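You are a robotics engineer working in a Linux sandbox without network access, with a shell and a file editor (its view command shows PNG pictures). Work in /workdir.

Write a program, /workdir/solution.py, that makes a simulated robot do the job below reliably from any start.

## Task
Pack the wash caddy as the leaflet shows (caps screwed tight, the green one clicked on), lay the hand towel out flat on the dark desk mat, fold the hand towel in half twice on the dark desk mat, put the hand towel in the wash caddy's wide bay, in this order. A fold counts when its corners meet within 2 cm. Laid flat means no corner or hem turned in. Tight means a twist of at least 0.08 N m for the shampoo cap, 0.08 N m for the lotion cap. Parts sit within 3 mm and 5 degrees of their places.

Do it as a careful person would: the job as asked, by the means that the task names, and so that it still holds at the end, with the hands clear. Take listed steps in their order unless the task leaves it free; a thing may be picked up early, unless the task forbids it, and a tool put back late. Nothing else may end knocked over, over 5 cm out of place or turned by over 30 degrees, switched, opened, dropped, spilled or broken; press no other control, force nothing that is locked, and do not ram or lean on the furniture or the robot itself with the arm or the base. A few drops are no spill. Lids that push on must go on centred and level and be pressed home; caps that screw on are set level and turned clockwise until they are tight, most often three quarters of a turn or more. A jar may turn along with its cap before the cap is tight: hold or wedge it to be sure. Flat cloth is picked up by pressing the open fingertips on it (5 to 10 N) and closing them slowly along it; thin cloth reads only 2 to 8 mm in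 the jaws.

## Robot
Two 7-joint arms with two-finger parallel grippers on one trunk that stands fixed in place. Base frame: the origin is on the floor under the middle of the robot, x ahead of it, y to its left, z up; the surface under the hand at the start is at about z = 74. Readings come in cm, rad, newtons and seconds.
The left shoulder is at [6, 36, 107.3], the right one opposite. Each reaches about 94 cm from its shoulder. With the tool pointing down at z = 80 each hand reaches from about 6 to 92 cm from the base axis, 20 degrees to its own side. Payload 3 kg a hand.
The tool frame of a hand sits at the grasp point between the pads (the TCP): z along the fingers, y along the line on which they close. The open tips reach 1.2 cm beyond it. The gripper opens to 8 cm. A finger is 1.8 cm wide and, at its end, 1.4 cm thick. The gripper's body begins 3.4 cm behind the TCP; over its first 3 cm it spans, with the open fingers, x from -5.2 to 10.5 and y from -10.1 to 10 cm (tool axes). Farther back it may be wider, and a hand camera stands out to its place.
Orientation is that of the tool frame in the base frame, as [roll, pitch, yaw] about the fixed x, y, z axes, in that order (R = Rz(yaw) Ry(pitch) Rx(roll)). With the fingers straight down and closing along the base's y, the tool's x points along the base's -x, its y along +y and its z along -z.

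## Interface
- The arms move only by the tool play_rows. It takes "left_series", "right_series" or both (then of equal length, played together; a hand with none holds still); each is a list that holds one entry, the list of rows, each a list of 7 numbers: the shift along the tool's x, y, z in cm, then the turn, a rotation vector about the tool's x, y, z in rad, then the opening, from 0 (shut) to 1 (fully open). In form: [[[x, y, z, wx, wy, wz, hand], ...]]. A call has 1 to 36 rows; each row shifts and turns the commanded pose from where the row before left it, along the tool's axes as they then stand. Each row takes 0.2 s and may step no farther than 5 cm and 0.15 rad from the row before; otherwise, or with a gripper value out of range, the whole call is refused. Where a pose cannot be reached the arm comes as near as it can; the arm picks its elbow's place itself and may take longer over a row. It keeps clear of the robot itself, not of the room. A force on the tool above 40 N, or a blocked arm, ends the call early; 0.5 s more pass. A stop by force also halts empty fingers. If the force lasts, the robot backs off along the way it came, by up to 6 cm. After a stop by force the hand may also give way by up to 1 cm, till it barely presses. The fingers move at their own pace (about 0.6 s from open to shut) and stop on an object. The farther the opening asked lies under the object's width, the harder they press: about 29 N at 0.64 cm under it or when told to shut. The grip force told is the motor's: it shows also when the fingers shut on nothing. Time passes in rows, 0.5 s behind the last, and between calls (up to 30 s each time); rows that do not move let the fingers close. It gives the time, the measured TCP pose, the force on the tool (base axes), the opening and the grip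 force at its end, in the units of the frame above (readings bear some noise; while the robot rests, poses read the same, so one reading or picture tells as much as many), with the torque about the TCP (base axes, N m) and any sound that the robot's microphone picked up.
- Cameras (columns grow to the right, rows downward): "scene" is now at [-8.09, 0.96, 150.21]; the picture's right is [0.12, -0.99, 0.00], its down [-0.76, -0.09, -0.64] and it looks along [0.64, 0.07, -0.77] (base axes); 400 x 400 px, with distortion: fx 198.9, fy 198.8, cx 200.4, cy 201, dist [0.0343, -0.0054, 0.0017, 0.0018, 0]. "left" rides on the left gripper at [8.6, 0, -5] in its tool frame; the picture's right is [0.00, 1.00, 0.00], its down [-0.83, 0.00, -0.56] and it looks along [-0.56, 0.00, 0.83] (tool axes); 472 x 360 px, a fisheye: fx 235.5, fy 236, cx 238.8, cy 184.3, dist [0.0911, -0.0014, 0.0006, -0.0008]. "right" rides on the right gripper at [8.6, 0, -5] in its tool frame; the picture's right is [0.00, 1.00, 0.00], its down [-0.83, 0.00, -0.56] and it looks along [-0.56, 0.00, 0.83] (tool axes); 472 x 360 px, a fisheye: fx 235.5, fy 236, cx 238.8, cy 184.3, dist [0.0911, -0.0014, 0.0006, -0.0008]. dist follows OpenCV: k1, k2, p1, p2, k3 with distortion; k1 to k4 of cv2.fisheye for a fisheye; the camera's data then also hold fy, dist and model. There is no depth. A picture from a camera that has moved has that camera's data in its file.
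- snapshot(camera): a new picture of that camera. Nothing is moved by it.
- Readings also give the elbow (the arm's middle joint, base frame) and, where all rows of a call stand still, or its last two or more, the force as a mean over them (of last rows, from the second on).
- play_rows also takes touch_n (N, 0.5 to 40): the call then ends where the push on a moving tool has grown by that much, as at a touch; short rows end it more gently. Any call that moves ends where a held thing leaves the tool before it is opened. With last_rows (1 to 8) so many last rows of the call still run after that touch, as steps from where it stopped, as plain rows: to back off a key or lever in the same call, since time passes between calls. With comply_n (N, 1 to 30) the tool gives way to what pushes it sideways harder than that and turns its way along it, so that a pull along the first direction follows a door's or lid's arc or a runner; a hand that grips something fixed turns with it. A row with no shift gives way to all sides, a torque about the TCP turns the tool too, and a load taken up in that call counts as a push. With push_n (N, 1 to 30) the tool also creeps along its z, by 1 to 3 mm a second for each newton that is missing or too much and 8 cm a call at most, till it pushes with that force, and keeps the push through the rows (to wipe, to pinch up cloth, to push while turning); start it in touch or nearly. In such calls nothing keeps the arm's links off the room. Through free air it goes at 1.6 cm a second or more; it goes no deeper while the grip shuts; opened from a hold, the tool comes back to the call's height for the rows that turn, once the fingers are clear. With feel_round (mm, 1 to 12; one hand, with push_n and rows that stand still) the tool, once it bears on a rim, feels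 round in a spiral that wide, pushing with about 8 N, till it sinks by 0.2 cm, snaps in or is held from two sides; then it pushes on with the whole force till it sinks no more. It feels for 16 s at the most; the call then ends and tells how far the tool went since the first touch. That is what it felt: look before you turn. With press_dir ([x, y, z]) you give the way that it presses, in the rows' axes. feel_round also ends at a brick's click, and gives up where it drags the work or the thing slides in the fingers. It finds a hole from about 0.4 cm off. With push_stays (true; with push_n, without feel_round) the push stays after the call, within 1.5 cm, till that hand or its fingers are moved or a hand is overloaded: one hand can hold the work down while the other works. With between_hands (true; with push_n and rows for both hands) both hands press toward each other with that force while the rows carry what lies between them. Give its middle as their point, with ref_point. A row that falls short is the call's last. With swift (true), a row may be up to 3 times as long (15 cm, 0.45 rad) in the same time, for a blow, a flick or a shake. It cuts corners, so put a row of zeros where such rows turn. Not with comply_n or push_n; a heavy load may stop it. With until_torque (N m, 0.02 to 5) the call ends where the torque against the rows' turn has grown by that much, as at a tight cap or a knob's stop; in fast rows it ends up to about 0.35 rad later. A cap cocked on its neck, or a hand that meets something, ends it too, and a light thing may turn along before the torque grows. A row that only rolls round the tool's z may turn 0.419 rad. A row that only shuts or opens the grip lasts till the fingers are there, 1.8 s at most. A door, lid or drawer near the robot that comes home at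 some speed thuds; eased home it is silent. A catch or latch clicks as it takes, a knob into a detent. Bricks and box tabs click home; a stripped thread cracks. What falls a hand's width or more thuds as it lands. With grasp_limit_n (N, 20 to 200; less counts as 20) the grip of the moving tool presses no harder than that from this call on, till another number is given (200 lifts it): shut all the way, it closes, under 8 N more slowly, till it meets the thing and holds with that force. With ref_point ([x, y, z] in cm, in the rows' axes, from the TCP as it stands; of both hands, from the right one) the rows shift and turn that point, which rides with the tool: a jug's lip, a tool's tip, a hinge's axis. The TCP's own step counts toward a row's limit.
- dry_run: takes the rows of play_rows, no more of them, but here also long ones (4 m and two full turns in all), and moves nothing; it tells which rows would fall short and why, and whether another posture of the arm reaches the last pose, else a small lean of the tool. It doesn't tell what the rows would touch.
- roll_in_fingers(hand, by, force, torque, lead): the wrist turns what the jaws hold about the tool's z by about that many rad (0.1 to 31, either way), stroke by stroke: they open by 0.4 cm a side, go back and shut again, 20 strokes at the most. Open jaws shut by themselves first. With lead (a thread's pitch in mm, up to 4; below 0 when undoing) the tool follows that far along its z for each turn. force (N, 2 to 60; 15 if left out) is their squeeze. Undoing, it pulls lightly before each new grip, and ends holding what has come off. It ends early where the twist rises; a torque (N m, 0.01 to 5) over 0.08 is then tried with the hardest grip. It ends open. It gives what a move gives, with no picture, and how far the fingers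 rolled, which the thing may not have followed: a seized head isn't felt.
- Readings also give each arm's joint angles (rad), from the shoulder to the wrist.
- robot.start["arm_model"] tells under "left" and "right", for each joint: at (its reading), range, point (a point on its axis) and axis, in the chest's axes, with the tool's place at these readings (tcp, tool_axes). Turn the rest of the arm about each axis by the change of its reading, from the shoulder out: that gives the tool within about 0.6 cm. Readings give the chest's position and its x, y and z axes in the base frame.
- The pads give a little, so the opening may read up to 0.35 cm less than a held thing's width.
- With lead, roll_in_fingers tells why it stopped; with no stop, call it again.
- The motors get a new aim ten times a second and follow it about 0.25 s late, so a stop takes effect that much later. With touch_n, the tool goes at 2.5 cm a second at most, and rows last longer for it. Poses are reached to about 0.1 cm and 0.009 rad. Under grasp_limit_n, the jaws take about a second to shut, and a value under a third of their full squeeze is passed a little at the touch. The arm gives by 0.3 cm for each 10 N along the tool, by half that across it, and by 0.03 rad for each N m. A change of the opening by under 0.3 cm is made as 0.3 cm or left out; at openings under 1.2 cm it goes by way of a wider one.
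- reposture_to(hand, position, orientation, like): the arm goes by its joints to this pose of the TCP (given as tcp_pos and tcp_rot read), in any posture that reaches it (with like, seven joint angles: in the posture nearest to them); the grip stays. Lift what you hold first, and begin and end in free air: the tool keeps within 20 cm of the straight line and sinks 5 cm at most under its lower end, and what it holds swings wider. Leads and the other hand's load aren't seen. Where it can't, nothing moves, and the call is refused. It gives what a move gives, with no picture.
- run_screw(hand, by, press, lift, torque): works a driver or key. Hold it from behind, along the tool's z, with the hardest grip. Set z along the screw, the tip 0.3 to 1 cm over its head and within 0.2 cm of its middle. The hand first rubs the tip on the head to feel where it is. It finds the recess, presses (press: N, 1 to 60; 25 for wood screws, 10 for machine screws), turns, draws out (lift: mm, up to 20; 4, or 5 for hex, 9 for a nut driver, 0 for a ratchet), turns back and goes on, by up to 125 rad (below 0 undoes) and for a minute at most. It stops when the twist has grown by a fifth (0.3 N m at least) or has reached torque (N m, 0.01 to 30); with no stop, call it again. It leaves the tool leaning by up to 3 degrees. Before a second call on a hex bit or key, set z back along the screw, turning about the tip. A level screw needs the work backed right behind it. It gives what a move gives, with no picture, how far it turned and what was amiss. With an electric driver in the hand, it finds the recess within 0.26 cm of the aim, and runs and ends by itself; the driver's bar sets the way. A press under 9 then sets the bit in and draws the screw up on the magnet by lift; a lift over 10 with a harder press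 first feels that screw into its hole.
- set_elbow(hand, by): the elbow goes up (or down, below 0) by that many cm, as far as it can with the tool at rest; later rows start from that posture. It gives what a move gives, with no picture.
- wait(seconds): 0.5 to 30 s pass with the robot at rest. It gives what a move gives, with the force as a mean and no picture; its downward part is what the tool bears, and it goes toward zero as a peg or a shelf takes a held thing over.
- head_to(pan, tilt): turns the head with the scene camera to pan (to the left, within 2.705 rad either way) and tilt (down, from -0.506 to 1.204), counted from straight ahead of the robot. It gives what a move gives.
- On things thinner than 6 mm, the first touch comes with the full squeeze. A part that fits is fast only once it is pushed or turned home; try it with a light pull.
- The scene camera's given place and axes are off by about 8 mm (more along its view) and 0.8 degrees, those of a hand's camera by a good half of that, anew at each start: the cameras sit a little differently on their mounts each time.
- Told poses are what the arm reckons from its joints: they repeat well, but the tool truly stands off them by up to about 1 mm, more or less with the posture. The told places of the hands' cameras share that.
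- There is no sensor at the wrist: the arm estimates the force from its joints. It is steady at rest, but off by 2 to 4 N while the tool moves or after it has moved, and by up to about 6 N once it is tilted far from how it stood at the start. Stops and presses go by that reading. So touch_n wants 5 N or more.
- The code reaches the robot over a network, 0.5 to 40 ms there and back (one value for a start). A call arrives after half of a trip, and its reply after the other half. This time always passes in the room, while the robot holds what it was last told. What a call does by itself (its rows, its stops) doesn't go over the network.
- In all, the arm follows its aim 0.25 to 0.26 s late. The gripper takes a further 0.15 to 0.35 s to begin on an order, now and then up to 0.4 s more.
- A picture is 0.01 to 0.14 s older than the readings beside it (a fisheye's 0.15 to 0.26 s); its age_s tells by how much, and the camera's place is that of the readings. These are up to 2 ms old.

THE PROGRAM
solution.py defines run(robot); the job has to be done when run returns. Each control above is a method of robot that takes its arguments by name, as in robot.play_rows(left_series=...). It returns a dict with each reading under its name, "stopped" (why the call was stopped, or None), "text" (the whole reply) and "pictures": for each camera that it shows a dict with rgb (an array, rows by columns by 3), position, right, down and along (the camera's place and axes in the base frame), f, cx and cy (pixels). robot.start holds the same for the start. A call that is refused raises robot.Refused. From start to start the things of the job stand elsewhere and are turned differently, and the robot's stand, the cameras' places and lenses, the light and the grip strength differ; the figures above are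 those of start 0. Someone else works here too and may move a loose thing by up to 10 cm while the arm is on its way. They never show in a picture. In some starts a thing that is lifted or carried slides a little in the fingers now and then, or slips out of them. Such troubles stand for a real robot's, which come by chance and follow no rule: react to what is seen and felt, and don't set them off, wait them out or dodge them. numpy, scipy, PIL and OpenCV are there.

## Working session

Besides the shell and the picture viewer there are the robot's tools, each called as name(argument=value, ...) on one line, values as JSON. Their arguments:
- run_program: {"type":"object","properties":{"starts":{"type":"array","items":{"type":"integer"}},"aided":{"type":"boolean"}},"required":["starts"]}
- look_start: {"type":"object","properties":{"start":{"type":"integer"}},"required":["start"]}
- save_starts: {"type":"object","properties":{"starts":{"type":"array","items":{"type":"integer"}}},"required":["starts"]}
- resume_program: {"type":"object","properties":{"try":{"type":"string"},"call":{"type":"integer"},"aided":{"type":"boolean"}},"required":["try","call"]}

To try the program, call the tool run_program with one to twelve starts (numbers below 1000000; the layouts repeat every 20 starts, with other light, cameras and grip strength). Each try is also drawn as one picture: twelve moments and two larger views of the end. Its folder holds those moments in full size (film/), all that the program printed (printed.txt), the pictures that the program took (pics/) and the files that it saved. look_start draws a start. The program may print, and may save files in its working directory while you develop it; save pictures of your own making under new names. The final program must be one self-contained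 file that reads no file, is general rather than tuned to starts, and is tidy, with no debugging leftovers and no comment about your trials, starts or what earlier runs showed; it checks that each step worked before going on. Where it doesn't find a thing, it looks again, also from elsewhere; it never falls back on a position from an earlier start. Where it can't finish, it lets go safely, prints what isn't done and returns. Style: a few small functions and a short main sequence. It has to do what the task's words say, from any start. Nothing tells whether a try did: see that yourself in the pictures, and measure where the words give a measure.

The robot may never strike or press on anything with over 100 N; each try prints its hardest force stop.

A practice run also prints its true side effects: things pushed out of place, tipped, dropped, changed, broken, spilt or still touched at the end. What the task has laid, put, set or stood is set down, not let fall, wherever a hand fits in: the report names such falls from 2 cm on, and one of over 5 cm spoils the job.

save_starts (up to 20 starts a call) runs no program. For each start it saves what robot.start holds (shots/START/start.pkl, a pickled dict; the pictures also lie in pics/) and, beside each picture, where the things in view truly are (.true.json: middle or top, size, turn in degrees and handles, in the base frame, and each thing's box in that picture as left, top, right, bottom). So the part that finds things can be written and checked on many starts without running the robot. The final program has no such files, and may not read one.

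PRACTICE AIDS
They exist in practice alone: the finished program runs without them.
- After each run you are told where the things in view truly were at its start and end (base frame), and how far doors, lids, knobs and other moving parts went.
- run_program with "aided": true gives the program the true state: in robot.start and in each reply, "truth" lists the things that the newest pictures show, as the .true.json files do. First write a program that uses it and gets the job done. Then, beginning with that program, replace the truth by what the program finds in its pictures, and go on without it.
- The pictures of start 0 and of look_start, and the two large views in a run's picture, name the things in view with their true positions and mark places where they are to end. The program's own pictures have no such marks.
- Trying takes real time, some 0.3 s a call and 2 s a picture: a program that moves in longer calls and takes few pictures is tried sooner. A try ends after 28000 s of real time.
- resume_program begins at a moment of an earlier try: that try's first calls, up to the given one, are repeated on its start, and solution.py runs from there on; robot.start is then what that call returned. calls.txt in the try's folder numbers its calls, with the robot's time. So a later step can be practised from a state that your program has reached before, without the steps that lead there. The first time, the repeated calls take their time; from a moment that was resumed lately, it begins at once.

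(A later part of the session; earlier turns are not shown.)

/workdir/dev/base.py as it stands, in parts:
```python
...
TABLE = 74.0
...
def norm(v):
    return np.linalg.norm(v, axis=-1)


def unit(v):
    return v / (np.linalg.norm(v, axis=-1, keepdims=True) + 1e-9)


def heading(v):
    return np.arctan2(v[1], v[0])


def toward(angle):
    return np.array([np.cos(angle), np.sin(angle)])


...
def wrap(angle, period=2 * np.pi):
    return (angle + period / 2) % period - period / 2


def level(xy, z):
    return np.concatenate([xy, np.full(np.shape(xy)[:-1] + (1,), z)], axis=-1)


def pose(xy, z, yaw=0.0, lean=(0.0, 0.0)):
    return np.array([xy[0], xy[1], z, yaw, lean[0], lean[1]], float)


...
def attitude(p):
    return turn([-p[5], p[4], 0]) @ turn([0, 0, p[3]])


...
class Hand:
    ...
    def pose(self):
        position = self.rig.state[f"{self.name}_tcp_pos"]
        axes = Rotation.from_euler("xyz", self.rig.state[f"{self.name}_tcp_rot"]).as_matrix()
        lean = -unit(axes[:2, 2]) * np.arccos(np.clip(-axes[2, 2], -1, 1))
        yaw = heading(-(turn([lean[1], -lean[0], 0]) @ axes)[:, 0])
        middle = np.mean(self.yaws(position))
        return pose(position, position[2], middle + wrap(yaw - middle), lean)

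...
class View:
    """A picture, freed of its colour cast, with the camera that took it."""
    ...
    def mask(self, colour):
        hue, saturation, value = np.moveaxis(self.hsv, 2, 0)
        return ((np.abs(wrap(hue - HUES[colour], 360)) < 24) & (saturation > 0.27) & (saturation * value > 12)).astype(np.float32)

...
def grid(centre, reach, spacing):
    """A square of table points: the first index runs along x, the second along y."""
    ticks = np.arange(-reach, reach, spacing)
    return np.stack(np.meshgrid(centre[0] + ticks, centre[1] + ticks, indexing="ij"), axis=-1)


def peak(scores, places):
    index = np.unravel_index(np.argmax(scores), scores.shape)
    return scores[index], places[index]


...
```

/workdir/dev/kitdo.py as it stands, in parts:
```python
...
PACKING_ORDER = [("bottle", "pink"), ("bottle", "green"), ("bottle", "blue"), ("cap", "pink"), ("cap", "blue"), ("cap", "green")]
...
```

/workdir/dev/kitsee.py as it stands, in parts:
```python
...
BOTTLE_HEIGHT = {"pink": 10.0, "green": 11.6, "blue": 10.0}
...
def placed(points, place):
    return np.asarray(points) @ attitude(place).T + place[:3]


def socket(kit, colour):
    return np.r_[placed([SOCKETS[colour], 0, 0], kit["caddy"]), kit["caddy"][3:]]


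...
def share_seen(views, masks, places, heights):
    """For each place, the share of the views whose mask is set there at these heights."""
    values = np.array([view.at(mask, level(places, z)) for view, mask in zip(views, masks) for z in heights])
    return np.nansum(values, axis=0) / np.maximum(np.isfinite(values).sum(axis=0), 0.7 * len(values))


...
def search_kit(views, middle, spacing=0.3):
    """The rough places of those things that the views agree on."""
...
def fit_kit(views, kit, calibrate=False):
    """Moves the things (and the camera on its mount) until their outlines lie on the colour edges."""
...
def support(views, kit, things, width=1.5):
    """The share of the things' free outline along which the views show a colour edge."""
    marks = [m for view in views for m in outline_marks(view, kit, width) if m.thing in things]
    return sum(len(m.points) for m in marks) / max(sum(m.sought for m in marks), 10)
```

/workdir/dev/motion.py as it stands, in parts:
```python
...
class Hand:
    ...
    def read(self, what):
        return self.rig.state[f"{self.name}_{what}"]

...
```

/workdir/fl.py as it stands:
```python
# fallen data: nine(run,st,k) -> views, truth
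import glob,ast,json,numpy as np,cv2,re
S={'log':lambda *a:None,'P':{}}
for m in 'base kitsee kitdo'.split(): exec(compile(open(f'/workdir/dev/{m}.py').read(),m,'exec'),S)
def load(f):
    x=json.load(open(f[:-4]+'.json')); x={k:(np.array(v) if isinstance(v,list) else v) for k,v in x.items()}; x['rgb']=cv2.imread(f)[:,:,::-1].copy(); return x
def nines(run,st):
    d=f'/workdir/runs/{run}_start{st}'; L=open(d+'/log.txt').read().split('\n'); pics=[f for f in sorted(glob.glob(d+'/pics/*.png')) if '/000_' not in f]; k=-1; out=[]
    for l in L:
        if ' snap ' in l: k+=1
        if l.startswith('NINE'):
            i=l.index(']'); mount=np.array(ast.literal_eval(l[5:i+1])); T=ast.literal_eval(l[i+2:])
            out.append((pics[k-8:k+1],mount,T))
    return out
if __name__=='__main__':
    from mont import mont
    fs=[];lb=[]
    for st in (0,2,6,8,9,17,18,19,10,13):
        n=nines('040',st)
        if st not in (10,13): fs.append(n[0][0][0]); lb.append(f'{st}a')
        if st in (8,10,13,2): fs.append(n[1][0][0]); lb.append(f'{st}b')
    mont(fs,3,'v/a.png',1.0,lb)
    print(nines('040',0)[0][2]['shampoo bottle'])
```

```bash
cd /workdir && cat dev/toweldo.py
```

```text
# ---------------------------------------------------------------- handling the towel

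CLOTH_GRIP = TABLE + TIP + 0.13  # the TCP's height with the fingertips just off the mat
INSET = 1.6  # a hem is gripped this far from its corner
HEM_GRIPS = {1: (5.0, 3.5, 0.085, 0.13), 2: (6.0, 4.3, 0.13, 0.2)}  # layers: opening, bite, leans
FOLDED_SIZES = {1: (14.5, 43.0), 2: (14.6, 21.3)}  # folds: the outline's width and length
BAY_SIZE = (15.0, 21.2)  # the packet's outline as it lies in the bay
TRIES = {"hem": 4, "diagonal": 1, "faint hem": 1, "hang": 2}  # how often a way of spreading is tried before the towel is hung anew

Desk = namedtuple("Desk", "near left caddy")  # the mat's near and left edges, and the middle of the caddy's left rim
Grip = namedtuple("Grip", "hand start end opening force", defaults=[7])  # start, end: the poses before and after the fingers close


def is_clear(desk, p):
    """Whether the hand's body keeps off the caddy and off what stands behind that."""
    body = p[:3] + np.array([(10.5, 3, -3.4), (10.5, -3, -3.4), (3.2, 10, -3.4), (3.2, -10, -3.4), (-3.2, 10, -3.4),
                             (-3.2, -10, -3.4), (-5.2, 0, -3.4), (0, 5, 1), (0, -5, 1)]) @ tool_axes(p).T
    x, y = (body[:, :2] - desk.caddy).T
    return not np.any(((y < 0.8) & (body[:, 2] < CADDY_RIM + 0.8)) | ((y < 10.5) & (x > 15 + 0.36 * (body[:, 2] - TABLE))))


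def first_grip(desk, hand, yaw, opening, start, end):
    """The grip that closes across yaw, turned round or pitched as far as reach and room need; or None."""
    arm = start[:2] - hand.shoulder[:2]
    best = 0.2 * np.sign(toward(yaw) @ left_of(arm)) * (norm(arm) < 50)  # close in, an upright hand would straighten the wrist
    for pitch, half_turns in product(sorted(np.arange(-0.35, 0.36, 0.05), key=lambda a: abs(a - best)), (0, -1, 1)):
        poses = [p + pose((0, 0), 0, yaw + np.pi * half_turns, pitch * toward(yaw)) for p in (start, end)]
        if all(hand.reaches(p) and is_clear(desk, p) for p in poses):
            return Grip(hand, *poses, opening)


def hem_grip(desk, hand, point, outward, yaw, layers=1):
    """One finger holds the cloth down while the other, on the mat, scoops the hem up against it."""
    opening, bite, lean, last_lean = HEM_GRIPS[layers]
    return first_grip(desk, hand, yaw, opening, pose(point + outward * (opening / 2 - bite), CLOTH_GRIP, 0, lean * outward),
                      pose(point - outward * bite, CLOTH_GRIP, 0, last_lean * outward))


def tip_grip(desk, hand, tip):
    """Takes a clean corner by one of its hems, any other tip by a ridge that runs out into it."""
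    inward = heading(tip.inward)
    if tip.square:
        grips = [hem_grip(desk, hand, tip.point + INSET * toward(inward + by), -toward(inward - by), inward + by) for by in (np.pi / 4, -np.pi / 4)]
        return min(filter(None, grips), key=lambda grip: norm(grip.start[4:]), default=None)
    p = pose(tip.point + 2.2 * tip.inward, CLOTH_GRIP)
    return next(filter(None, (first_grip(desk, hand, inward + by, 4.0, p, p) for by in (0, 0.3, -0.3, 0.6, -0.6))), None)


def park(hand, desk):
    """Takes the hand out of the other's way: the right one beyond the caddy, the left one to the mat's end."""
    here = hand.pose
    x = max(desk.caddy[0] - 3, 42)
    y = desk.left - 10 if hand.name == "left" else desk.caddy[1] - 44
    if norm(here[:2] - (x, y)) > 12 or here[2] < TABLE + 20:
        hand.go(hand.eased(shifted(here, z=5)), hand.eased(pose((x, here[1]), TABLE + 24, here[3])), hand.eased(pose((x, y), TABLE + 26)))


def approach(grip, desk):
    hand, goal = grip.hand, grip.start
    y = min(goal[1], desk.caddy[1] + 12) if hand.name == "right" else goal[1]  # low down, the right hand keeps under the left elbow
    over = pose((min(goal[0], max(desk.caddy[0], 45)), y), TABLE + 18, goal[3])
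    hand.go(hand.eased(over), hand.eased(shifted(goal, z=9)), hand.eased(shifted(goal, z=5)), opening=grip.opening)


def close_on_cloth(hand, start, end, opening, force):
    """Presses the open fingertips on the cloth and closes them slowly along it."""
    lowest = shifted(start, z=0.9 * norm(start[4:]) * np.all(start == end) - 0.5 * np.any(start != end))
    astride = hand.touch(lowest, 5) < lowest[2] + 0.12 and np.all(start == end)  # both fingers are beside a narrow tip
    push = {} if astride else {"push_n": force, "press_dir": (-tool_axes(start)[2]).tolist()}
    hand.go(rest=2 + int(max(hand.pose[2] - CLOTH_GRIP, 0) / 0.35), **push)
    start, end = hand.pose, hand.pose + end - start
    for _ in range(3):
        shares = np.minimum(np.arange(opening - hand.gap + 0.5, opening + 1.75, 0.5) / opening, 1)
        with suppress(Trouble):
            return hand.go(*(start + share * (end - start) for share in shares), opening=opening * (1 - shares), **push)
        log('SNAG')
    raise Trouble("the fingertips catch on the mat")


def pinch(desk, grips, least=0.1, most=8.0):
    """Takes hold of the cloth, which must then read between least and most in the jaws."""
    for grip in grips[::-1]:
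        approach(grip, desk)
    for grip in grips:
        close_on_cloth(*grip)
    hands = [grip.hand for grip in grips]
    hands[0].rig.go({hand: [hand.eased(shifted(hand.pose, z=1.5))] for hand in hands}, step=0.75, rest=1)
    log('PINCH', [hand.gap for hand in hands])
    if not all(least < hand.gap < most for hand in hands):
        raise Trouble("the pinch got too little or too much cloth")


def let_go(rig, opening=5.0, leave=(0.0, 0.0)):
    """Opens the shut hands and lifts them off the towel."""
    hands = [hand for hand in (rig.left, rig.right) if hand.opening == 0]
    rig.go({hand: [hand.pose] for hand in hands}, opening=opening, rest=2)
    rig.go({hand: [hand.eased(shifted(hand.pose, leave, 5))] for hand in hands}, step=2.0)


def set_down(rig, desk):
    """After a mishap: lays what the hands still hold of the towel on the mat and frees them."""
    hands = [hand for hand in (rig.left, rig.right) if hand.holds and hand.pose[2] > TABLE + 5]
    with suppress(Trouble):
        if len(hands) == 1 and hands[0].pose[1] < desk.caddy[1] + 10:
            hands[0].go(*route(hands[0], pose((desk.near + 22, desk.caddy[1] + 25), TABLE + 24, hands[0].pose[3]), 0)[:2])
        if hands:
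            rig.go({hand: [hand.eased(pose(hand.pose[:2] + [3, 0], TABLE + 5, hand.pose[3]))] for hand in hands}, step=2.0)
    for hand in (rig.left, rig.right):
        if hand.pose[2] < TABLE + 2:
            hand.go(shifted(hand.pose, z=1))
        hand.withdraw(TABLE + 8)


def carry(rig, ways, **options):
    rig.go({hand: [hand.eased(p) for p in way] for hand, way in ways.items()}, **options)
    if not all(hand.holds for hand in ways):
        raise Trouble("the towel slipped out of the fingers")


def look_down(hand, middle, find):
    """A view from above the middle, or else from beside it, and what find makes of that."""
    for offset in ((0, 0), (-5, -12), (5, 8)):
        view = hand.look(*route(hand, pose(middle + offset, TABLE + 32, 0.0, (0.38, 0.0)), 0)[1:], opening=8)
        with suppress(Trouble):
            return view, find(view)
    raise Trouble("cannot see the towel on the mat")


def find_desk(rig, kit):
    """Finds the mat's edges from several sides, which also tells the errors of the left hand's camera."""
    hand = rig.left
    middle = find_with_head(rig, towel_middle)
    *views, corner = look_down(hand, middle + [0, 9], partial(rough_mat_corner, middle=middle))
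    for x, y, yaw in ((22, -14, 1.3), (20, -16, -0.1), (18, -22, -1.5), (15, -17, -2.7), (14, -44, -2.7)):
        views.append(hand.look(hand.eased(pose(corner + [x, y], TABLE + 17, yaw, 0.2 * toward(yaw)))))
    return Desk(*fit_mat(views, corner), placed([0, 24.25, 0], kit["caddy"])[:2])


def see_towel(rig, desk, height=TABLE + 0.3):
    """The towel from above, with the hands clear of it."""
    hand = rig.left
    try:
        park(rig.right, desk)
    except Trouble:
        park(hand, desk)
        park(rig.right, desk)
    low, high = np.array([desk.near - 4, desk.caddy[1] - 20]), np.array([desk.near + 50, desk.left + 4])
    _, towel = look_down(hand, np.array([desk.near + 25, desk.left - 28]), partial(Towel, low=low, high=high, height=height))
    hand.unwind()
    rig.right.unwind()
    spy_towel(rig, _, towel, desk)
    return towel


def work_line(rig, desk):
    """Where the flat towel's near right corner is to lie, and the way its near hem runs, so that both hands get at it."""
    for skew in np.arange(0, 0.25, 0.01):
        corner, along = np.array([desk.near + 3.5, desk.caddy[1] + 13 + 20 * skew]), toward(np.pi / 2 - skew)
        if norm(corner + (LONG - INSET) * along - rig.left.shoulder[:2]) > 31:
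            break
    return corner, along


def hang_and_drag(rig, desk, grip, inward):
    """Lifts the towel by one tip, from which the cloth lies inward, and draws it out into a strip."""
    hand = grip.hand
    first, last = np.array([desk.near + 34, desk.left - 9]), np.array([desk.near + 10, desk.caddy[1] + 14])
    pinch(desk, [grip])
    yaw = grip.end[3] + wrap(heading(first - last) - heading(inward))
    yaw = min(yaw + np.array([-2, 0, 2]) * np.pi, key=lambda a: abs(a - np.mean(hand.yaws(last))))
    way = [pose(first + share * (last - first), TABLE + z, yaw) for share, z in ((0, 53), (0, 48), (0.57, 22), (0.87, 8), (1, 2))]
    carry(rig, {hand: [shifted(hand.pose, z=14), *way]})
    let_go(rig, 4.0)


def unfold(rig, desk, towel):
    """Lifts a badly folded towel off the mat or out of the bay by its top layer, so that it falls open."""
    spot = towel.middle - desk.caddy
    spot = np.clip(spot, (-1.5, -11), (1.5, -8)) if spot[1] < 0 else (spot[0], max(spot[1], 3))  # clear of the caddy's rim
    p = rig.left.eased(pose(desk.caddy + spot, CLOTH_GRIP, -np.pi / 2))
    hang_and_drag(rig, desk, Grip(rig.left, p, p, 3.0), toward(-np.pi / 2))


def stretch_and_lay(rig, desk, grips, span, depth, start, along, feel=True):
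    """Lifts the towel by two corners, pulls it taut to about span and draws it out depth cm away from the robot.

    Its trailing side is to lie on the line that runs from start, below the right hand, along.
    """
    pinch(desk, grips)
    right, left = rig.right, rig.left
    across = left.pose[:2] - right.pose[:2]
    yaws = {hand: hand.pose[3] + wrap(heading(along) - heading(across)) for hand in (right, left)}

    def both(width, *stations):
        return {hand: [pose(start + (span + side * width) / 2 * along - x * left_of(along), TABLE + z, yaws[hand]) for x, z in stations]
                for hand, side in ((right, -1), (left, 1))}

    top = (-2.5, depth + 3.5)
    carry(rig, {hand: [shifted(hand.pose, z=10)] for hand in (right, left)})
    carry(rig, both(min(norm(across), span) - 2, top), rest=2)
    if feel:
        carry(rig, both(span + 2, top), step=0.5, touch_n=6)
    width = norm(left.pose[:3] - right.pose[:3]) - 0.4 if feel else span + 1.7
    log('TAUT', width)
    carry(rig, both(width, (-2.5, depth - 0.5), (0.38 * depth, 0.68 * depth), (0.8 * depth, 7), (depth, 2.3)), step=3)
    let_go(rig)


def long_hems(towel):
    """The pairs of tips, right one first, between which a long hem may lie, with the share of it that shows."""
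    for pair in combinations(towel.tips, 2):
        a, b = sorted(pair, key=lambda tip: tip.point[1])
        if 34 < norm(a.point - b.point) < LONG + 3 and (a.square or b.square):
            yield a, b, towel.edge_between(a.point, b.point)


def hem_grips(rig, desk, towel, a, b):
    """The grips of the right and the left hand at the ends of a hem."""
    along = unit(b.point - a.point)
    outward = left_of(along) * np.sign(left_of(along) @ (a.point - towel.middle))
    return [hem_grip(desk, hand, tip.point + INSET * way, outward, heading(way)) if tip.square else tip_grip(desk, hand, tip)
            for hand, tip, way in ((rig.right, a, along), (rig.left, b, -along))]


def hem_moves(rig, desk, towel, name, least, spread):
    """Lays a towel of at least that spread anew by a long hem of which at least that share shows; clean and near ones first."""
    corner, along = work_line(rig, desk)
    hems = [(min(shows, 0.75) + a.square * b.square / 10 - (a.point + b.point)[0] / 2000, a, b)
            for a, b, shows in long_hems(towel) if shows > least and towel.spread > spread]
    for _, a, b in sorted(hems, key=lambda hem: -hem[0]):
        grips = hem_grips(rig, desk, towel, a, b)
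        if all(grips):
            yield name, partial(stretch_and_lay, rig, desk, grips, LONG - 2 * INSET, SHORT - 2, corner + INSET * along, along,
                                not (a.square and b.square and norm(a.point - b.point) > LONG - 1.5))


def diagonal_moves(rig, desk, towel):
    """Stretches a strip by its ends, which lays two flaps open."""
    start = np.array([desk.near + 3, desk.caddy[1] + 12.5])
    along = unit(np.array([max(start[0] + 2, 36), start[1] + 45]) - start)
    for pair in sorted(combinations(towel.tips, 2), key=lambda pair: -norm(pair[0].point - pair[1].point)):
        a, b = sorted(pair, key=lambda tip: tip.point[1])
        grips = [tip_grip(desk, rig.right, a), tip_grip(desk, rig.left, b)]
        if norm(a.point - b.point) > LONG + 2 and b.point[1] - a.point[1] > 25 and all(grips):
            yield "diagonal", partial(stretch_and_lay, rig, desk, grips, 45.0, 21.0, start, along)


def hanging_moves(rig, desk, towel, stale):
    """Hangs the towel by a tip that stands far out, though not by one just let go at the stale places."""
    def promise(tip):
        return norm(tip.point - towel.middle) + tip.square - 30 * any(norm(tip.point - place) < 7 for place in stale)

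    middle = Tip(towel.middle, toward(1.0), np.pi, False)
    for tip in [*sorted(towel.tips, key=promise, reverse=True), middle]:
        if grip := tip_grip(desk, rig.left, tip):
            yield "hang", partial(hang_and_drag, rig, desk, grip, tip.inward)


def quad(towel):
    """The four corners: near right, far right, far left, near left."""
    box = cv2.boxPoints(cv2.minAreaRect(np.float32(towel.outline)))
    box = box[np.argsort([heading(p - towel.middle) for p in box])]
    tips = np.array([tip.point for tip in towel.tips]).reshape(-1, 2)
    return np.array([tips[norm(tips - p).argmin()] if np.any(norm(tips - p) < 3) else p for p in box])


def is_flat(towel):
    corners = quad(towel)
    sides = norm(np.roll(corners, -1, axis=0) - corners)
    log('FLAT?', sides, towel.spread, [t.square for t in towel.tips], towel.creases(0.7))
    return (len(towel.tips) == 4 and all(tip.square for tip in towel.tips) and towel.spread > 0.96
            and np.all(np.abs(sides - [SHORT, LONG, SHORT, LONG]) < 1.2) and towel.creases(0.7) < 3)


def fold_grips(rig, desk, towel):
    """The grips for the first fold, if the towel lies flat and where the hands can fold it."""
    if not is_flat(towel):
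        return None
    corners = quad(towel)
    a, b = (Tip(point, None, np.pi / 2, True) for point in corners[[0, 3]])
    grips = hem_grips(rig, desk, towel, a, b)
    corner, along = work_line(rig, desk)
    return all(grips) and norm(corners[[0, 3]] - [corner, corner + LONG * along]).max() < 7 and grips


def spreading_move(rig, desk, towel, past, stale):
    """The most promising way to spread the towel further, after the past ones: its name and the move."""
    moves = [*hem_moves(rig, desk, towel, "hem", 0.75, 0.5), *diagonal_moves(rig, desk, towel),
             *hem_moves(rig, desk, towel, "faint hem", 0.42, 0.33), *hanging_moves(rig, desk, towel, stale)]
    if not moves:
        raise Trouble("the towel is out of reach")
    log('MOVES', [m[0] for m in moves])
    return min(moves, key=lambda move: (past.count(move[0]) >= TRIES[move[0]], past == ["hang"] and move[0] != "diagonal"))


def fold_lengthwise(rig, desk, towel):
    """Both hands lay the near hem on the far one."""
    corners = quad(towel)
    grips = fold_grips(rig, desk, towel)
    along = unit(corners[2] - corners[1])
    away = -left_of(along)
    pinch(desk, grips, 0.35, 0.65)
    spy_cloth('G1', rig.right, rig.left)
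    span = norm(rig.left.pose[:2] - rig.right.pose[:2])
    ways = {}
    for grip, side in zip(grips, (-1, 1)):
        first, last = grip.hand.pose[:2], corners[1:3].mean(axis=0) + (side * span / 2 - 0.65) * along - (3.45 + 0.5 * side) * away
        ways[grip.hand] = [pose(first + share * (last - first), TABLE + z, grip.end[3], (grip.end[4:] @ along) * along)
                           for share, z in ((0.3, 9.5), (0.55, 10.5), (0.8, 7.5), (1, 3.0))]
    carry(rig, ways, step=1.5, rest=2)
    spy_cloth('REL1', rig.right, rig.left)
    let_go(rig)


def end_point(towel, corners, end, depth):
    """The point of the strip's right (0) or left (3) end that lies depth from its closed side."""
    inward = unit(corners[3 - end] - corners[end])
    across = left_of(unit(corners[0] - corners[3]))
    x, y = (towel.outline - corners[end]) @ across, (towel.outline - corners[end]) @ inward
    depth += np.median(x[(np.abs(x) < 4) & (np.abs(y - 4) < 2)])
    return corners[end] + depth * across + np.median(y[(np.abs(x - depth) < 1.5) & (y < 8)]) * inward


def fold_crosswise(rig, desk, towel):
    """The left hand lays the left end on the right one."""
    corners = quad(towel)
    start, goal = (end_point(towel, corners, end, 7.0) for end in (3, 0))
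    way = unit(goal - start)
    log('ENDS', start, goal, corners)
    grip = hem_grip(desk, rig.left, start, -way, heading(left_of(way)), 2)
    if not grip:
        raise Trouble("the towel's end is out of reach")
    pinch(desk, [grip], 0.5, 0.95)
    spy_cloth('G2', rig.left)
    first, last = rig.left.pose[:2], goal - 3.0 * way + 0.55 * left_of(way)
    carry(rig, {rig.left: [pose(first + share * (last - first), TABLE + z, grip.end[3], lean * way) for share, z, lean in
                           ((0.35, 13.5, 0.6), (0.6, 14.5, 1.0), (0.87, 10.5, 1.0), (1, 5.0, 0.55))]}, step=1.5, rest=2)
    spy_cloth('REL2', rig.left)
    let_go(rig, 7.0, 2 * way)


def is_folded(towel, folds):
    """Whether the towel has the size that so many neat folds give it, with no hem or ridge across it."""
    log('FOLDED?', towel.size(), towel.spread, towel.creases(2.2))
    return np.all(np.abs(towel.size() - FOLDED_SIZES[folds]) < 1.25) and towel.creases(2.2) < 4


def spread_ridge(hand, way):
    """Lowers the pinched ridge, strokes it flat that way with the opening finger and lifts the hand off."""
    hand.touch(shifted(hand.pose, z=TABLE + 2 - hand.pose[2]), 8)
    hand.press(8, 6)
    spy_cloth('REL3', hand)
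    widths, here = np.linspace(hand.gap, 8, 12), hand.pose
    hand.go(*(shifted(here, (width - widths[0]) / 2 * way) for width in widths), opening=widths, rest=2,
            push_n=8, press_dir=(-tool_axes(here)[2]).tolist())
    hand.go(hand.eased(shifted(hand.pose, -way, 6)), step=2)


def lay_in_bay(rig, desk, caddy, towel):
    """The left hand pinches up a ridge near the packet's closed end and draws the packet in over the bay's rim."""
    hand, corners = rig.left, quad(towel)
    closed, other = corners[2:].mean(axis=0), corners[:2].mean(axis=0)
    way, along = unit(closed - other), toward(caddy[3])
    heel = closed - 10.5 * way - 2.6 * left_of(way)
    pinch(desk, [Grip(hand, *(pose(heel + by * way, CLOTH_GRIP, heading(way) - np.pi / 2) for by in (4.0, 0.5)), 8.0, 20)])
    spy_cloth('G3', hand)
    if hand.gap < 1.65:
        spread_ridge(hand, way)
        raise Trouble("the pinch missed the lowest layer")
    here, spot = hand.pose, placed([BAY[0] + 0.5, BAY[1] - 2, 0], caddy)[:2]
    last = hand.eased(pose(spot + 3 * along, TABLE + 3.5, heading(along) - np.pi / 2))
    rise = [pose(here[:2] - back * way, TABLE + z, here[3]) for back, z in ((2, 8.5), (6, 15.5), (7, 26))]
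    over, *descent = (pose(spot - back * along, TABLE + z, last[3], lean * along if lean else last[4:]) for back, z, lean in
                      ((18.5, 26, 0.25), (18.5, 14, 0.25), (12, 11, 0.12), (6, 9, 0), (0, 6.5, 0)))
    carry(rig, {hand: rise}, step=2)
    carry(rig, {hand: [over]}, step=2.5, rest=2)
    spy_cloth('H3', hand)
    carry(rig, {hand: descent}, step=1.3)
    with suppress(Trouble):  # the look that follows tells how the packet lies
        spread_ridge(hand, along)


def put_in_bay(rig, desk, kit, towel):
    """Lays the packet in the bay and tells whether it lies neatly there."""
    hand, caddy = rig.left, survey(rig.right, kit)["caddy"]
    park(rig.right, desk)
    lay_in_bay(rig, desk, caddy, towel)
    bay = placed([*BAY, 0], caddy)[:2]
    view = hand.look(*route(hand, pose(bay, TABLE + 22, -1.2, 0.3 * toward(-1.2)), 0), opening=8)
    towel = Towel(view, bay - 18, bay + 18, TABLE + 2)
    spy_towel(rig, view, towel, desk)
    bay_looks(hand, bay)
    open_end = (towel.places - towel.middle) @ toward(caddy[3]) < -2.5  # farther on, the pinch may leave a harmless wave
    log('BAY?', towel.size(), towel.creases(2.2), towel.creases(2.2, open_end))
    return (norm(towel.middle - bay) < 4 and np.all(np.abs(towel.size() - BAY_SIZE) < 1.35)
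            and towel.creases(2.2, open_end) < 2 and towel.creases(2.2) < 12)


def stow_towel(rig, kit):
    """Looks at the towel and makes the move that its state calls for, until it lies folded in the bay."""
    desk = find_desk(rig, kit)
    log('DESK', desk, rig.left.mount.round(3).tolist())
    past, stale, folds, smooth = [], [], 0, False
    for _ in range(48):
        towel = see_towel(rig, desk, TABLE + 0.3 + 0.45 * folds)
        if towel.middle[1] < desk.caddy[1] + 3 or (folds and not is_folded(towel, folds)):
            name, move = "hang", partial(unfold, rig, desk, towel)
        elif folds == 2:
            name, move = "bay", partial(put_in_bay, rig, desk, kit, towel)
        elif folds == 1:
            name, move = "fold", partial(fold_crosswise, rig, desk, towel)
        elif smooth and fold_grips(rig, desk, towel):
            name, move = "fold", partial(fold_lengthwise, rig, desk, towel)
        else:
            name, move = spreading_move(rig, desk, towel, past, stale)
        log('MOVE', name)
        past = [*past, name] if name in ("hem", "diagonal", "faint hem") else [name]
        try:
            if move():
                return
            folds, smooth = folds + 1 if name == "fold" else 0, name == "hem" and towel.spread > 0.93
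        except Trouble as trouble:
            print("trying again:", trouble); log('TROUBLE', trouble)
            set_down(rig, desk)
            smooth = False
        stale = [hand.pose[:2] for hand in (rig.left, rig.right)]
    raise Trouble("the towel is not folded neatly" if folds < 2 else "the towel is folded but not in the bay")
```

```bash
cd /workdir && cp dev/solution_039.py solution.py && python3 fl.py
```

```text
{'name': 'shampoo bottle', 'centre': [42.8, -33.6, 76.5], 'size': [3.6, 3.6, 10.0], 'yaw': 162.0, 'tilt': 90, 'foot_top_z': [74.2, 78.9]}
```

View /workdir/v/a.png

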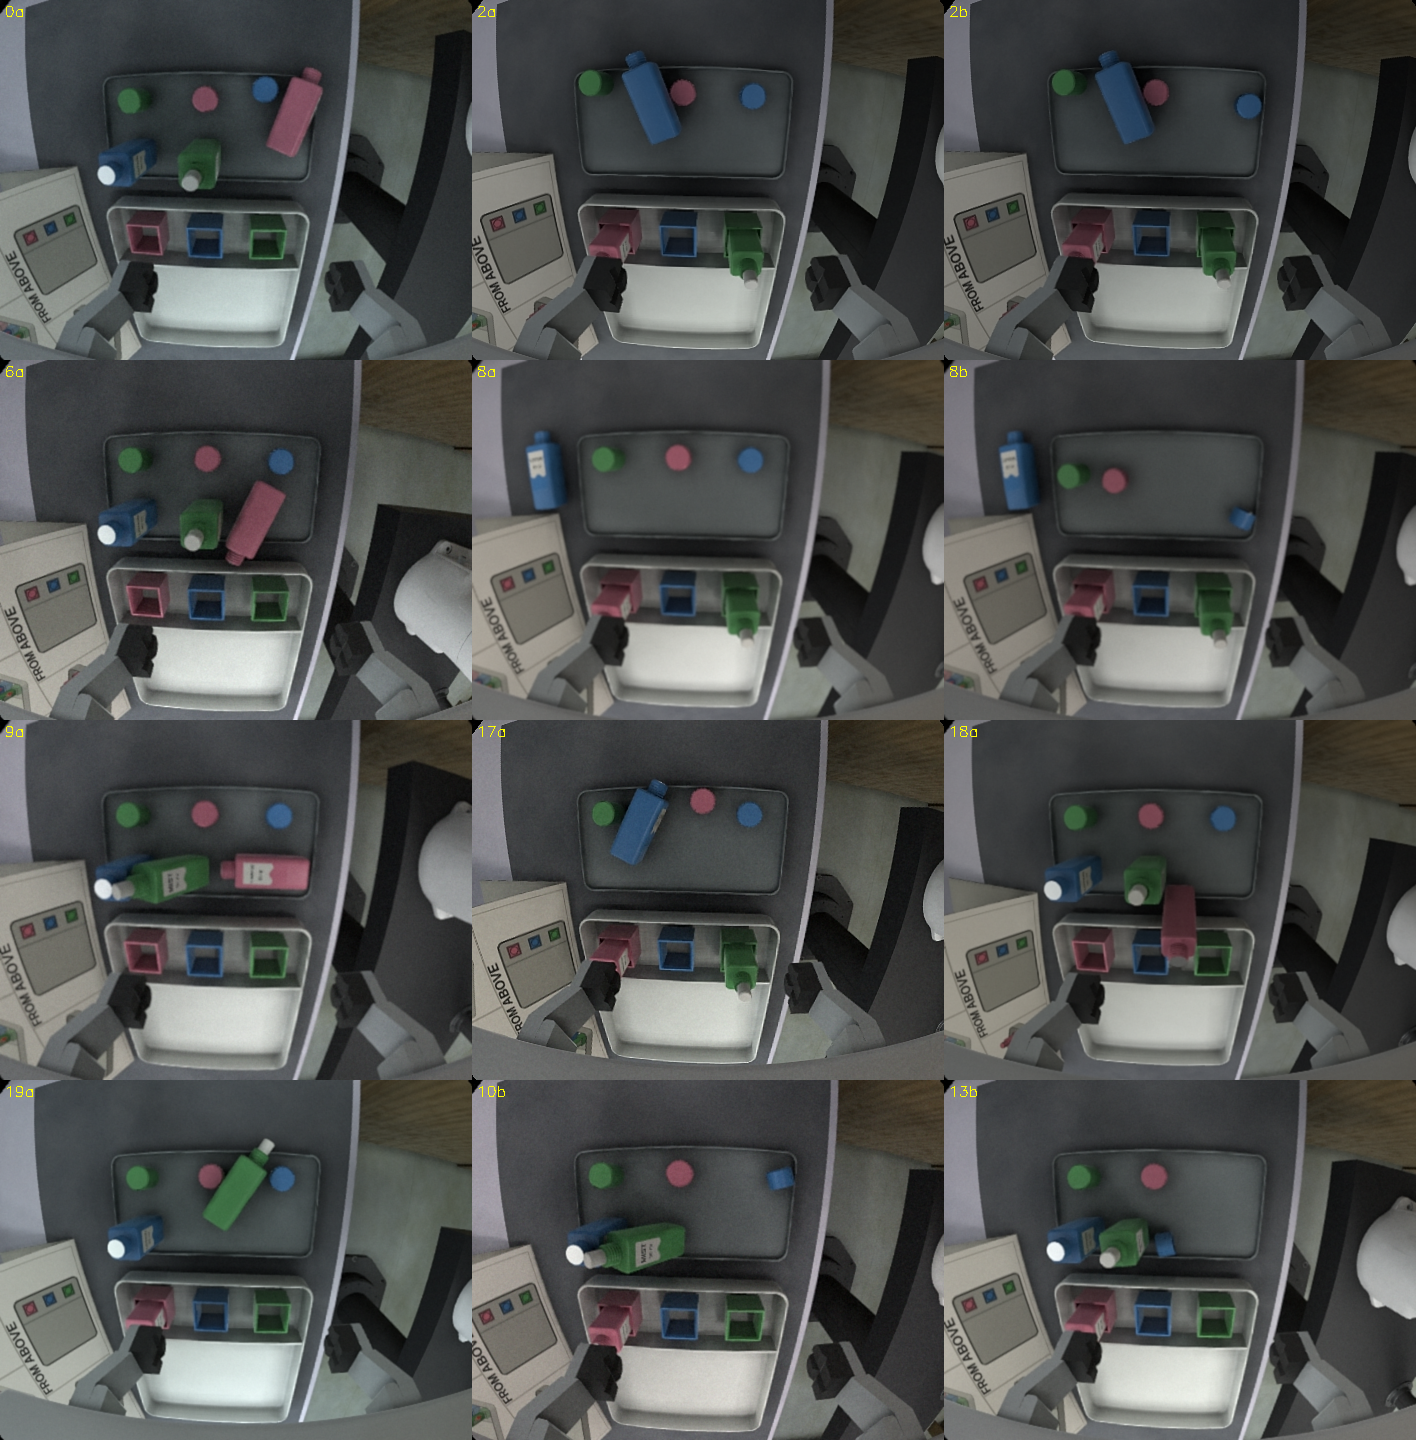

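```bash
cd /workdir && cat > f6.py <<'E'
from fl import *
import sys,time
from multiprocessing import Pool
globals().update({k:v for k,v in S.items() if not k.startswith('__')})
NAMES={('bottle','pink'):'shampoo bottle',('bottle','green'):'mist bottle',('bottle','blue'):'lotion bottle',('cap','pink'):'shampoo cap',('cap','green'):'mist cap',('cap','blue'):'lotion cap'}
def guesses(views, kit, colour, middle):
    places, heights = grid(middle, 27, 0.5), np.arange(TABLE, TABLE + 11, 0.5)
    masks = [view.mask(colour) for view in views]
    filled = np.array([share_seen(views, masks, places, [z]) for z in heights]) * (norm(places - socket(kit, colour)[:2]) > 3.5)
    filled = uniform_filter(filled, 5, mode="constant")
    lumps = label(filled > 0.8 * filled.max())[0]
    points = np.array([level(places, z) for z in heights])[lumps == lumps.flat[filled.argmax()]]
    centre = points.mean(axis=0)
    axis = np.linalg.svd(points - centre, full_matrices=False)[2][0]
    for way in (axis, -axis):
        foot = centre - 4.4 * way
        yield pose(foot, foot[2], heading(way), np.arccos(way[2]) * unit(way[:2]))
def one(a):
    st,k,n=a
    ps,mount,T=nines('040',st)[k]; out=[]
    views=[View(load(p),mount) for p in ps]; mid=views[1].camera['position'][:2]+[10,0]; views=views[:n]
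    kit=search_kit(views,mid); kit=fit_kit(views,kit)
    for t in PACKING_ORDER[:3]:
        s=support(views,kit,[t]) if t in kit else 0
        if s<0.8 or T[NAMES[t]].get('tilt',0)>5:
            t0=time.time(); r=[]
            for g in guesses(views,kit,t[1],mid):
                f=fit_kit(views,{'caddy':kit['caddy'],t:g}); c=placed([0,0,BOTTLE_HEIGHT[t[1]]/2],f[t])
                r.append(f"{support(views,f,[t]):.2f} e{(c-T[NAMES[t]]['centre']).round(1)} L{np.degrees(norm(f[t][4:])):.0f} h{np.degrees(heading(f[t][4:])):.0f} r{np.degrees(wrap(f[t][3]-heading(f[t][4:]),np.pi/2)):.0f} d{(f[t]-g).round(1)}")
            out.append(f"{st} {k} n{n} {t[1]} stand {s:.2f} tilt {T[NAMES[t]].get('tilt',0)} {time.time()-t0:.0f}s\n    "+'\n    '.join(r))
    return out
with Pool(8) as p:
    for o in p.map(one,[(st,k,n) for st in (0,2,6,8,9,10,17,18,19) for k in (0,) for n in (6,9)]): print(*o,sep='\n')
E
nproc; python3 f6.py
```

```text
2
0 0 n6 pink stand 0.20 tilt 90 5s
    0.86 e[-0.  -0.2  0.1] L90 h-108 r-20 d[-0.1 -0.  -1.2 -0.4 -0.   0.2]
    0.66 e[0.5 1.5 0.1] L90 h72 r20 d[-0.2  0.5  0.2  0.3  0.1  0.1]
0 0 n9 pink stand 0.16 tilt 90 6s
    0.87 e[-0.1 -0.2  0.2] L91 h-108 r-20 d[-0.2  0.1 -1.6 -0.4  0.   0.2]
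    0.65 e[0.5 1.5 0.2] L90 h72 r20 d[-0.2  0.5  0.3  0.3  0.1  0.2]
2 0 n6 blue stand 0.11 tilt 85 5s
    0.84 e[-0.1 -0.2  0.1] L85 h-69 r-3 d[ 0.1 -0.6 -0.3 -0.  -0.   0.1]
    0.64 e[-0.7  1.5 -0.1] L95 h111 r3 d[-0.   0.   0.2  0.1 -0.   0.1]
2 0 n9 blue stand 0.11 tilt 85 6s
    0.86 e[-0.1 -0.2  0.1] L85 h-69 r-2 d[ 0.  -0.1 -1.1 -0.  -0.1  0.1]
    0.65 e[-0.7  1.5 -0.1] L95 h111 r2 d[-0.2  0.4  0.1  0.  -0.   0.1]
6 0 n6 pink stand 0.12 tilt 84 5s
    0.81 e[-0.  -0.1  0.1] L84 h65 r2 d[-0.   0.2  0.3  0.   0.1  0.2]
    0.64 e[-0.8 -1.6 -0.1] L96 h-115 r-3 d[ 0.1  0.1 -1.7 -0.1  0.1  0.2]
6 0 n9 pink stand 0.17 tilt 84 6s
    0.84 e[-0.  -0.1  0.1] L84 h65 r2 d[-0.   0.  -0.2  0.   0.1  0.1]
    0.65 e[-0.7 -1.6 -0.1] L96 h-115 r-3 d[-0.1 -0.2 -1.4 -0.   0.1  0.1]
8 0 n6 green stand 0.72 tilt 0 5s
    0.20 e[ 16.2 -16.9  -8. ] L181 h-23 r2 d[ 0.9  0.2 -2.2  0.   0.3 -0.2]
    0.18 e[ 16.9 -17.3  -4.4] L27 h143 r5 d[ 0.8 -0.5 -1.3 -0.2 -0.   0.1]
8 0 n6 blue stand 0.19 tilt 90 4s
    0.80 e[-0.1 -0.   0.1] L90 h-86 r-1 d[ 1.2 -1.1 -2.3 -0.1 -0.2  0.3]
    0.61 e[-0.2  1.7  0.1] L91 h93 r1 d[ 0.5 -1.2  0.8 -0.1  0.1  0.4]
8 0 n9 green stand 0.80 tilt 0 5s
    0.23 e[ 16.  -16.9  -8. ] L183 h-21 r2 d[ 0.8  0.3 -2.5  0.   0.3 -0.2]
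    0.23 e[ 15.4 -17.8  -2.2] L27 h148 r1 d[-0.4 -0.9  0.8 -0.2 -0.1  0.1]
8 0 n9 blue stand 0.17 tilt 90 8s
    0.83 e[-0.1 -0.   0.1] L91 h-85 r-1 d[ 1.7 -0.8 -3.  -0.2 -0.5  0.4]
    0.63 e[-0.1  1.7  0.1] L91 h93 r2 d[-0.1 -1.7  1.3 -0.2  0.2  0.6]
9 0 n6 pink stand 0.00 tilt 90 6s
    0.30 e[-2.2  0.6  4.4] L16 h22 r-24 d[ 0.8  0.1  3.1  0.  -0.   0.1]
    0.23 e[-2.7  0.2  2.9] L166 h178 r-3 d[ 0.5  0.3  2.8 -0.  -0.  -0.1]
9 0 n6 green stand 0.42 tilt 30 5s
    0.31 e[-1.8 -0.2 -5.3] L26 h176 r2 d[ 1.  -0.3 -2.8 -0.   0.1  0. ]
    0.14 e[-2.  -0.1 -6.3] L158 h-7 r-5 d[ 0.5  0.3 -0.9 -0.2  0.1 -0.3]
9 0 n9 pink stand 0.19 tilt 90 7s
    0.36 e[-3.6 -0.2 -1. ] L16 h-3 r3 d[-0.6 -0.1 -2.5  0.  -0.  -0. ]
    0.37 e[-4.1 -0.1 -2.6] L164 h178 r-3 d[-0.7 -0.1 -3.  -0.1 -0.   0. ]
9 0 n9 green stand 0.41 tilt 30 5s
    0.27 e[ 0.7 -0.2  0.9] L17 h-179 r-4 d[-0.1  0.2 -1.3  0.1  0.  -0.1]
    0.32 e[ 1.9 -0.2 -3.1] L164 h-1 r1 d[ 0.5 -0.1 -2.5  0.1  0.1  0.3]
10 0 n6 green stand 0.36 tilt 33 6s
    0.38 e[-0.3  0.  -8.1] L155 h-1 r2 d[ 1.6  0.1 -2.9 -0.   0.1 -0.2]
    0.30 e[-2.1  0.1 -4.4] L24 h179 r-2 d[ 0.4 -0.1 -2.  -0.1  0.1  0. ]
10 0 n9 green stand 0.41 tilt 33 6s
    0.45 e[-0.3  0.1 -8.1] L155 h2 r5 d[ 1.1 -0.  -3.5  0.2 -0.1  0.3]
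    0.34 e[-1.7  0.1 -5.1] L25 h-177 r-5 d[ 2.1  0.3 -2.5  0.  -0.1 -0. ]
17 0 n6 blue stand 0.18 tilt 90 5s
    0.59 e[0.9 1.6 0.1] L90 h63 r0 d[-0.8 -0.2 -0.2 -0.1  0.2  0. ]
    0.75 e[ 0.  -0.1  0.1] L90 h-118 r-0 d[-0.1 -1.2 -1.  -0.1 -0.1  0.2]
17 0 n9 blue stand 0.13 tilt 90 5s
    0.61 e[0.9 1.6 0.1] L90 h63 r-0 d[-0.3  0.3 -0.5 -0.1  0.1  0. ]
    0.79 e[ 0.  -0.   0.1] L90 h-118 r0 d[ 0.1 -0.6 -1.2 -0.1 -0.1  0.1]
18 0 n6 pink stand 0.57 tilt 23 6s
    0.31 e[-1.1  1.3 -2. ] L192 h-21 r-17 d[ 0.3  0.6 -1.2 -0.2  0.4  0.1]
    0.85 e[-0.2  0.  -0.1] L22 h90 r-1 d[-1.  -1.6 -0.   0.5  0.1  0.3]
18 0 n9 pink stand 0.61 tilt 23 2s
    0.88 e[-0.2 -0.  -0.1] L22 h90 r-1 d[-0.4 -1.   0.5 -0.3  0.   0.3]
    0.40 e[-0.2  0.9 -2.3] L179 h-76 r16 d[-0.1  0.8 -0.8  0.2 -0.1 -0.1]
19 0 n6 green stand 0.11 tilt 90 2s
    0.61 e[1.9 2.7 0.1] L90 h57 r-0 d[ 0.1  0.5 -0.5 -0.1  0.1  0. ]
    0.81 e[ 0.  -0.2  0.1] L90 h-123 r1 d[ 0.1 -0.2 -1.  -0.  -0.   0.1]
19 0 n9 green stand 0.10 tilt 90 1s
    0.63 e[1.9 2.7 0.1] L90 h57 r-0 d[ 0.2  0.6 -0.4 -0.   0.1  0.1]
    0.80 e[ 0.  -0.2  0.1] L90 h-123 r1 d[ 0.2 -0.1 -1.4 -0.   0.   0.1]
```

```bash
cd /workdir && python3 - <<'E'
s=open('f6.py').read()
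a=s.index('def guesses'); b=s.index('def one')
s=s[:a]+'''def guesses(views, kit, colour, middle):
    places, heights = grid(middle, 27, 0.5), np.arange(TABLE, TABLE + 12, 0.5)
    masks = [cv2.morphologyEx(view.mask(colour), cv2.MORPH_CLOSE, np.ones((35, 35))) for view in views]
    filled = np.dstack([share_seen(views, masks, places, [z]) * (norm(places - socket(kit, colour)[:2]) > 3) for z in heights])
    filled = uniform_filter(filled, 7, mode="constant")
    leans = [pose((0, 0), 0, yaw, lean * toward(yaw)) for lean, yaw in product((0.4, 0.7, 1.1, 1.5), np.arange(0, 6.2, 0.26))]
    def along(p):
        step = np.rint(6 * attitude(p)[:, 2]).astype(int)
        return filled + np.roll(filled, step, (0, 1, 2)) + np.roll(filled, -step, (0, 1, 2))
    best = max(leans, key=lambda p: along(p).max())
    centre = peak(along(best), np.stack([level(places, z) for z in heights], axis=2))[1]
    for p in (best, pose((0, 0), 0, best[3], best[4:] - np.pi * unit(best[4:]))):
        yield np.r_[centre - 4.4 * attitude(p)[:, 2], p[3:]]
'''+s[b:]
s=s.replace('Pool(8)','Pool(2)')
open('f6.py','w').write(s)
E
python3 f6.py
```

```text
0 0 n6 pink stand 0.20 tilt 90 1s
    0.66 e[0.5 1.5 0.1] L90 h72 r20 d[0.  0.9 0.4 0.3 0.1 0. ]
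    0.87 e[-0.  -0.2  0.1] L90 h-108 r-20 d[ 0.2  0.3 -0.1 -0.4 -0.   0.1]
0 0 n9 pink stand 0.16 tilt 90 2s
    0.65 e[0.5 1.5 0.2] L90 h72 r20 d[0.  0.9 0.4 0.3 0.1 0. ]
    0.87 e[-0.1 -0.2  0.2] L90 h-108 r-20 d[ 0.2  0.3 -0.1 -0.4 -0.   0.1]
2 0 n6 blue stand 0.11 tilt 85 1s
    0.84 e[-0.1 -0.2  0.1] L85 h-69 r-3 d[-0.7 -0.   1.3  0.1  0.3 -0.3]
    0.64 e[-0.7  1.5 -0.1] L95 h111 r3 d[ 0.4  0.  -1.9  0.2 -0.1 -0.4]
2 0 n9 blue stand 0.11 tilt 85 2s
    0.86 e[-0.1 -0.2  0.1] L84 h-69 r-2 d[-0.7  0.   1.3  0.1  0.3 -0.3]
    0.65 e[-0.7  1.5 -0.1] L95 h111 r2 d[ 0.4  0.  -1.9  0.2 -0.1 -0.4]
6 0 n6 pink stand 0.12 tilt 84 1s
    0.81 e[-0.  -0.1  0.1] L84 h65 r2 d[-0.8  0.2  1.3 -0.1  0.3  0.3]
    0.64 e[-0.8 -1.6 -0.1] L96 h-115 r-3 d[ 0.5  0.1 -1.9 -0.2 -0.2  0.4]
6 0 n9 pink stand 0.17 tilt 84 2s
    0.84 e[-0.  -0.1  0.1] L84 h65 r2 d[-0.8  0.2  1.2 -0.1  0.3  0.3]
    0.65 e[-0.7 -1.6 -0.1] L96 h-115 r-3 d[ 0.5  0.1 -1.9 -0.2 -0.2  0.4]
8 0 n6 green stand 0.72 tilt 0 1s
    0.25 e[ 16.6 -18.4  -4.7] L41 h137 r1 d[ 1.  -2.2 -3.3 -0.2  0.1  0.1]
    0.23 e[ 18.1 -19.6  -7.4] L143 h-41 r1 d[ 1.8 -1.4 -3.7 -0.1 -0.2 -0.4]
8 0 n6 blue stand 0.19 tilt 90 1s
    0.61 e[-0.1  1.7  0.1] L91 h93 r1 d[-0.1  0.6  0.8  0.1 -0.1  0.1]
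    0.79 e[-0.  -0.   0.1] L90 h-86 r-1 d[-0.7  0.1  0.1  0.1  0.1  0.1]
8 0 n9 green stand 0.80 tilt 0 2s
    0.19 e[ 15.1 -17.1  -1.9] L35 h134 r6 d[-1.  -0.7 -0.9 -0.2  0.2  0.1]
    0.30 e[ 17.7 -19.4  -7.7] L153 h-40 r-8 d[ 2.  -1.8 -3.5 -0.3 -0.  -0.4]
8 0 n9 blue stand 0.17 tilt 90 1s
    0.63 e[-0.1  1.7  0.1] L92 h93 r1 d[-0.1  0.6  0.8  0.1 -0.1  0.1]
    0.83 e[-0.  -0.   0.1] L90 h-86 r-1 d[-0.7  0.1  0.1  0.1  0.1  0.1]
9 0 n6 pink stand 0.00 tilt 90 1s
    0.85 e[-0.1 -0.2  0.1] L89 h0 r-1 d[-0.4 -0.2  0.1 -0.   0.1  0. ]
    0.52 e[-0.7 -0.2  0.2] L91 h-180 r0 d[ 0.3 -0.1 -0.3  0.   0.1 -0. ]
9 0 n6 green stand 0.42 tilt 30 1s
    0.82 e[-0.  -0.1  0.2] L30 h0 r-1 d[-0.5  0.1  1.  -0.   0.1  0. ]
    0.74 e[-1.7 -0.1 -2.8] L151 h-180 r1 d[ 0.   0.1 -0.   0.   0.1 -0. ]
9 0 n9 pink stand 0.19 tilt 90 2s
    0.88 e[-0.1 -0.2  0.1] L89 h0 r-1 d[-0.4 -0.2  0.1 -0.   0.1  0. ]
    0.71 e[-1.9 -0.2  0.1] L91 h-180 r1 d[-0.9 -0.1 -0.4  0.   0.1 -0. ]
9 0 n9 green stand 0.41 tilt 30 2s
    0.87 e[-0.  -0.1  0.2] L30 h0 r-1 d[-0.5  0.1  1.  -0.   0.1  0. ]
    0.79 e[-1.7 -0.1 -2.8] L151 h-180 r1 d[ 0.   0.1 -0.   0.   0.1 -0. ]
10 0 n6 green stand 0.36 tilt 33 1s
    0.83 e[ 0.2 -0.1  0.1] L32 h-3 r-1 d[-0.4 -0.1  1.1 -0.1  0.2 -0. ]
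    0.75 e[-1.7  0.  -2.8] L148 h177 r1 d[ 0.5 -0.4 -0.1 -0.   0.2  0.1]
10 0 n9 green stand 0.41 tilt 33 2s
    0.87 e[ 0.2 -0.1  0.1] L32 h-3 r-1 d[-0.4 -0.1  1.1 -0.1  0.2 -0. ]
    0.81 e[-1.7  0.  -2.8] L148 h177 r1 d[ 0.5 -0.4 -0.1 -0.   0.2  0.1]
17 0 n6 blue stand 0.18 tilt 90 1s
    0.59 e[0.9 1.6 0.1] L90 h63 r0 d[ 0.2  0.5  0.6  0.1 -0.   0.1]
    0.75 e[ 0.  -0.1  0.1] L90 h-118 r-0 d[-0.5  0.1 -0.   0.   0.1  0. ]
17 0 n9 blue stand 0.13 tilt 90 2s
    0.61 e[0.9 1.6 0.1] L90 h63 r-0 d[ 0.2  0.5  0.6  0.  -0.   0.1]
    0.80 e[ 0.  -0.   0.1] L90 h-118 r0 d[-0.5  0.2 -0.   0.1  0.1  0. ]
18 0 n6 pink stand 0.57 tilt 23 1s
    0.85 e[-0.2  0.  -0.1] L22 h90 r-1 d[ 0.2  0.3  0.4  0.  -0.  -0. ]
    0.83 e[-0.2 -0.6 -1.6] L158 h-90 r0 d[ 0.1  0.   0.   0.   0.  -0. ]
18 0 n9 pink stand 0.61 tilt 23 2s
    0.88 e[-0.2 -0.  -0.1] L22 h90 r-1 d[ 0.2  0.3  0.9  0.  -0.  -0. ]
    0.86 e[-0.2 -0.6 -1.6] L158 h-90 r0 d[ 0.1  0.   0.5  0.   0.  -0. ]
19 0 n6 green stand 0.11 tilt 90 1s
    0.54 e[1.7 2.4 0.1] L90 h57 r-0 d[ 0.1  0.8  0.6 -0.1  0.1  0. ]
    0.80 e[ 0.  -0.2  0.1] L90 h-123 r1 d[ 0.2  0.4 -0.1 -0.  -0.   0.1]
19 0 n9 green stand 0.10 tilt 90 2s
    0.63 e[1.9 2.7 0.1] L90 h57 r-1 d[ 0.2  1.1  0.6 -0.1  0.1  0. ]
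    0.80 e[ 0.  -0.2  0.1] L90 h-123 r1 d[ 0.2  0.4 -0.1 -0.  -0.   0.1]
```

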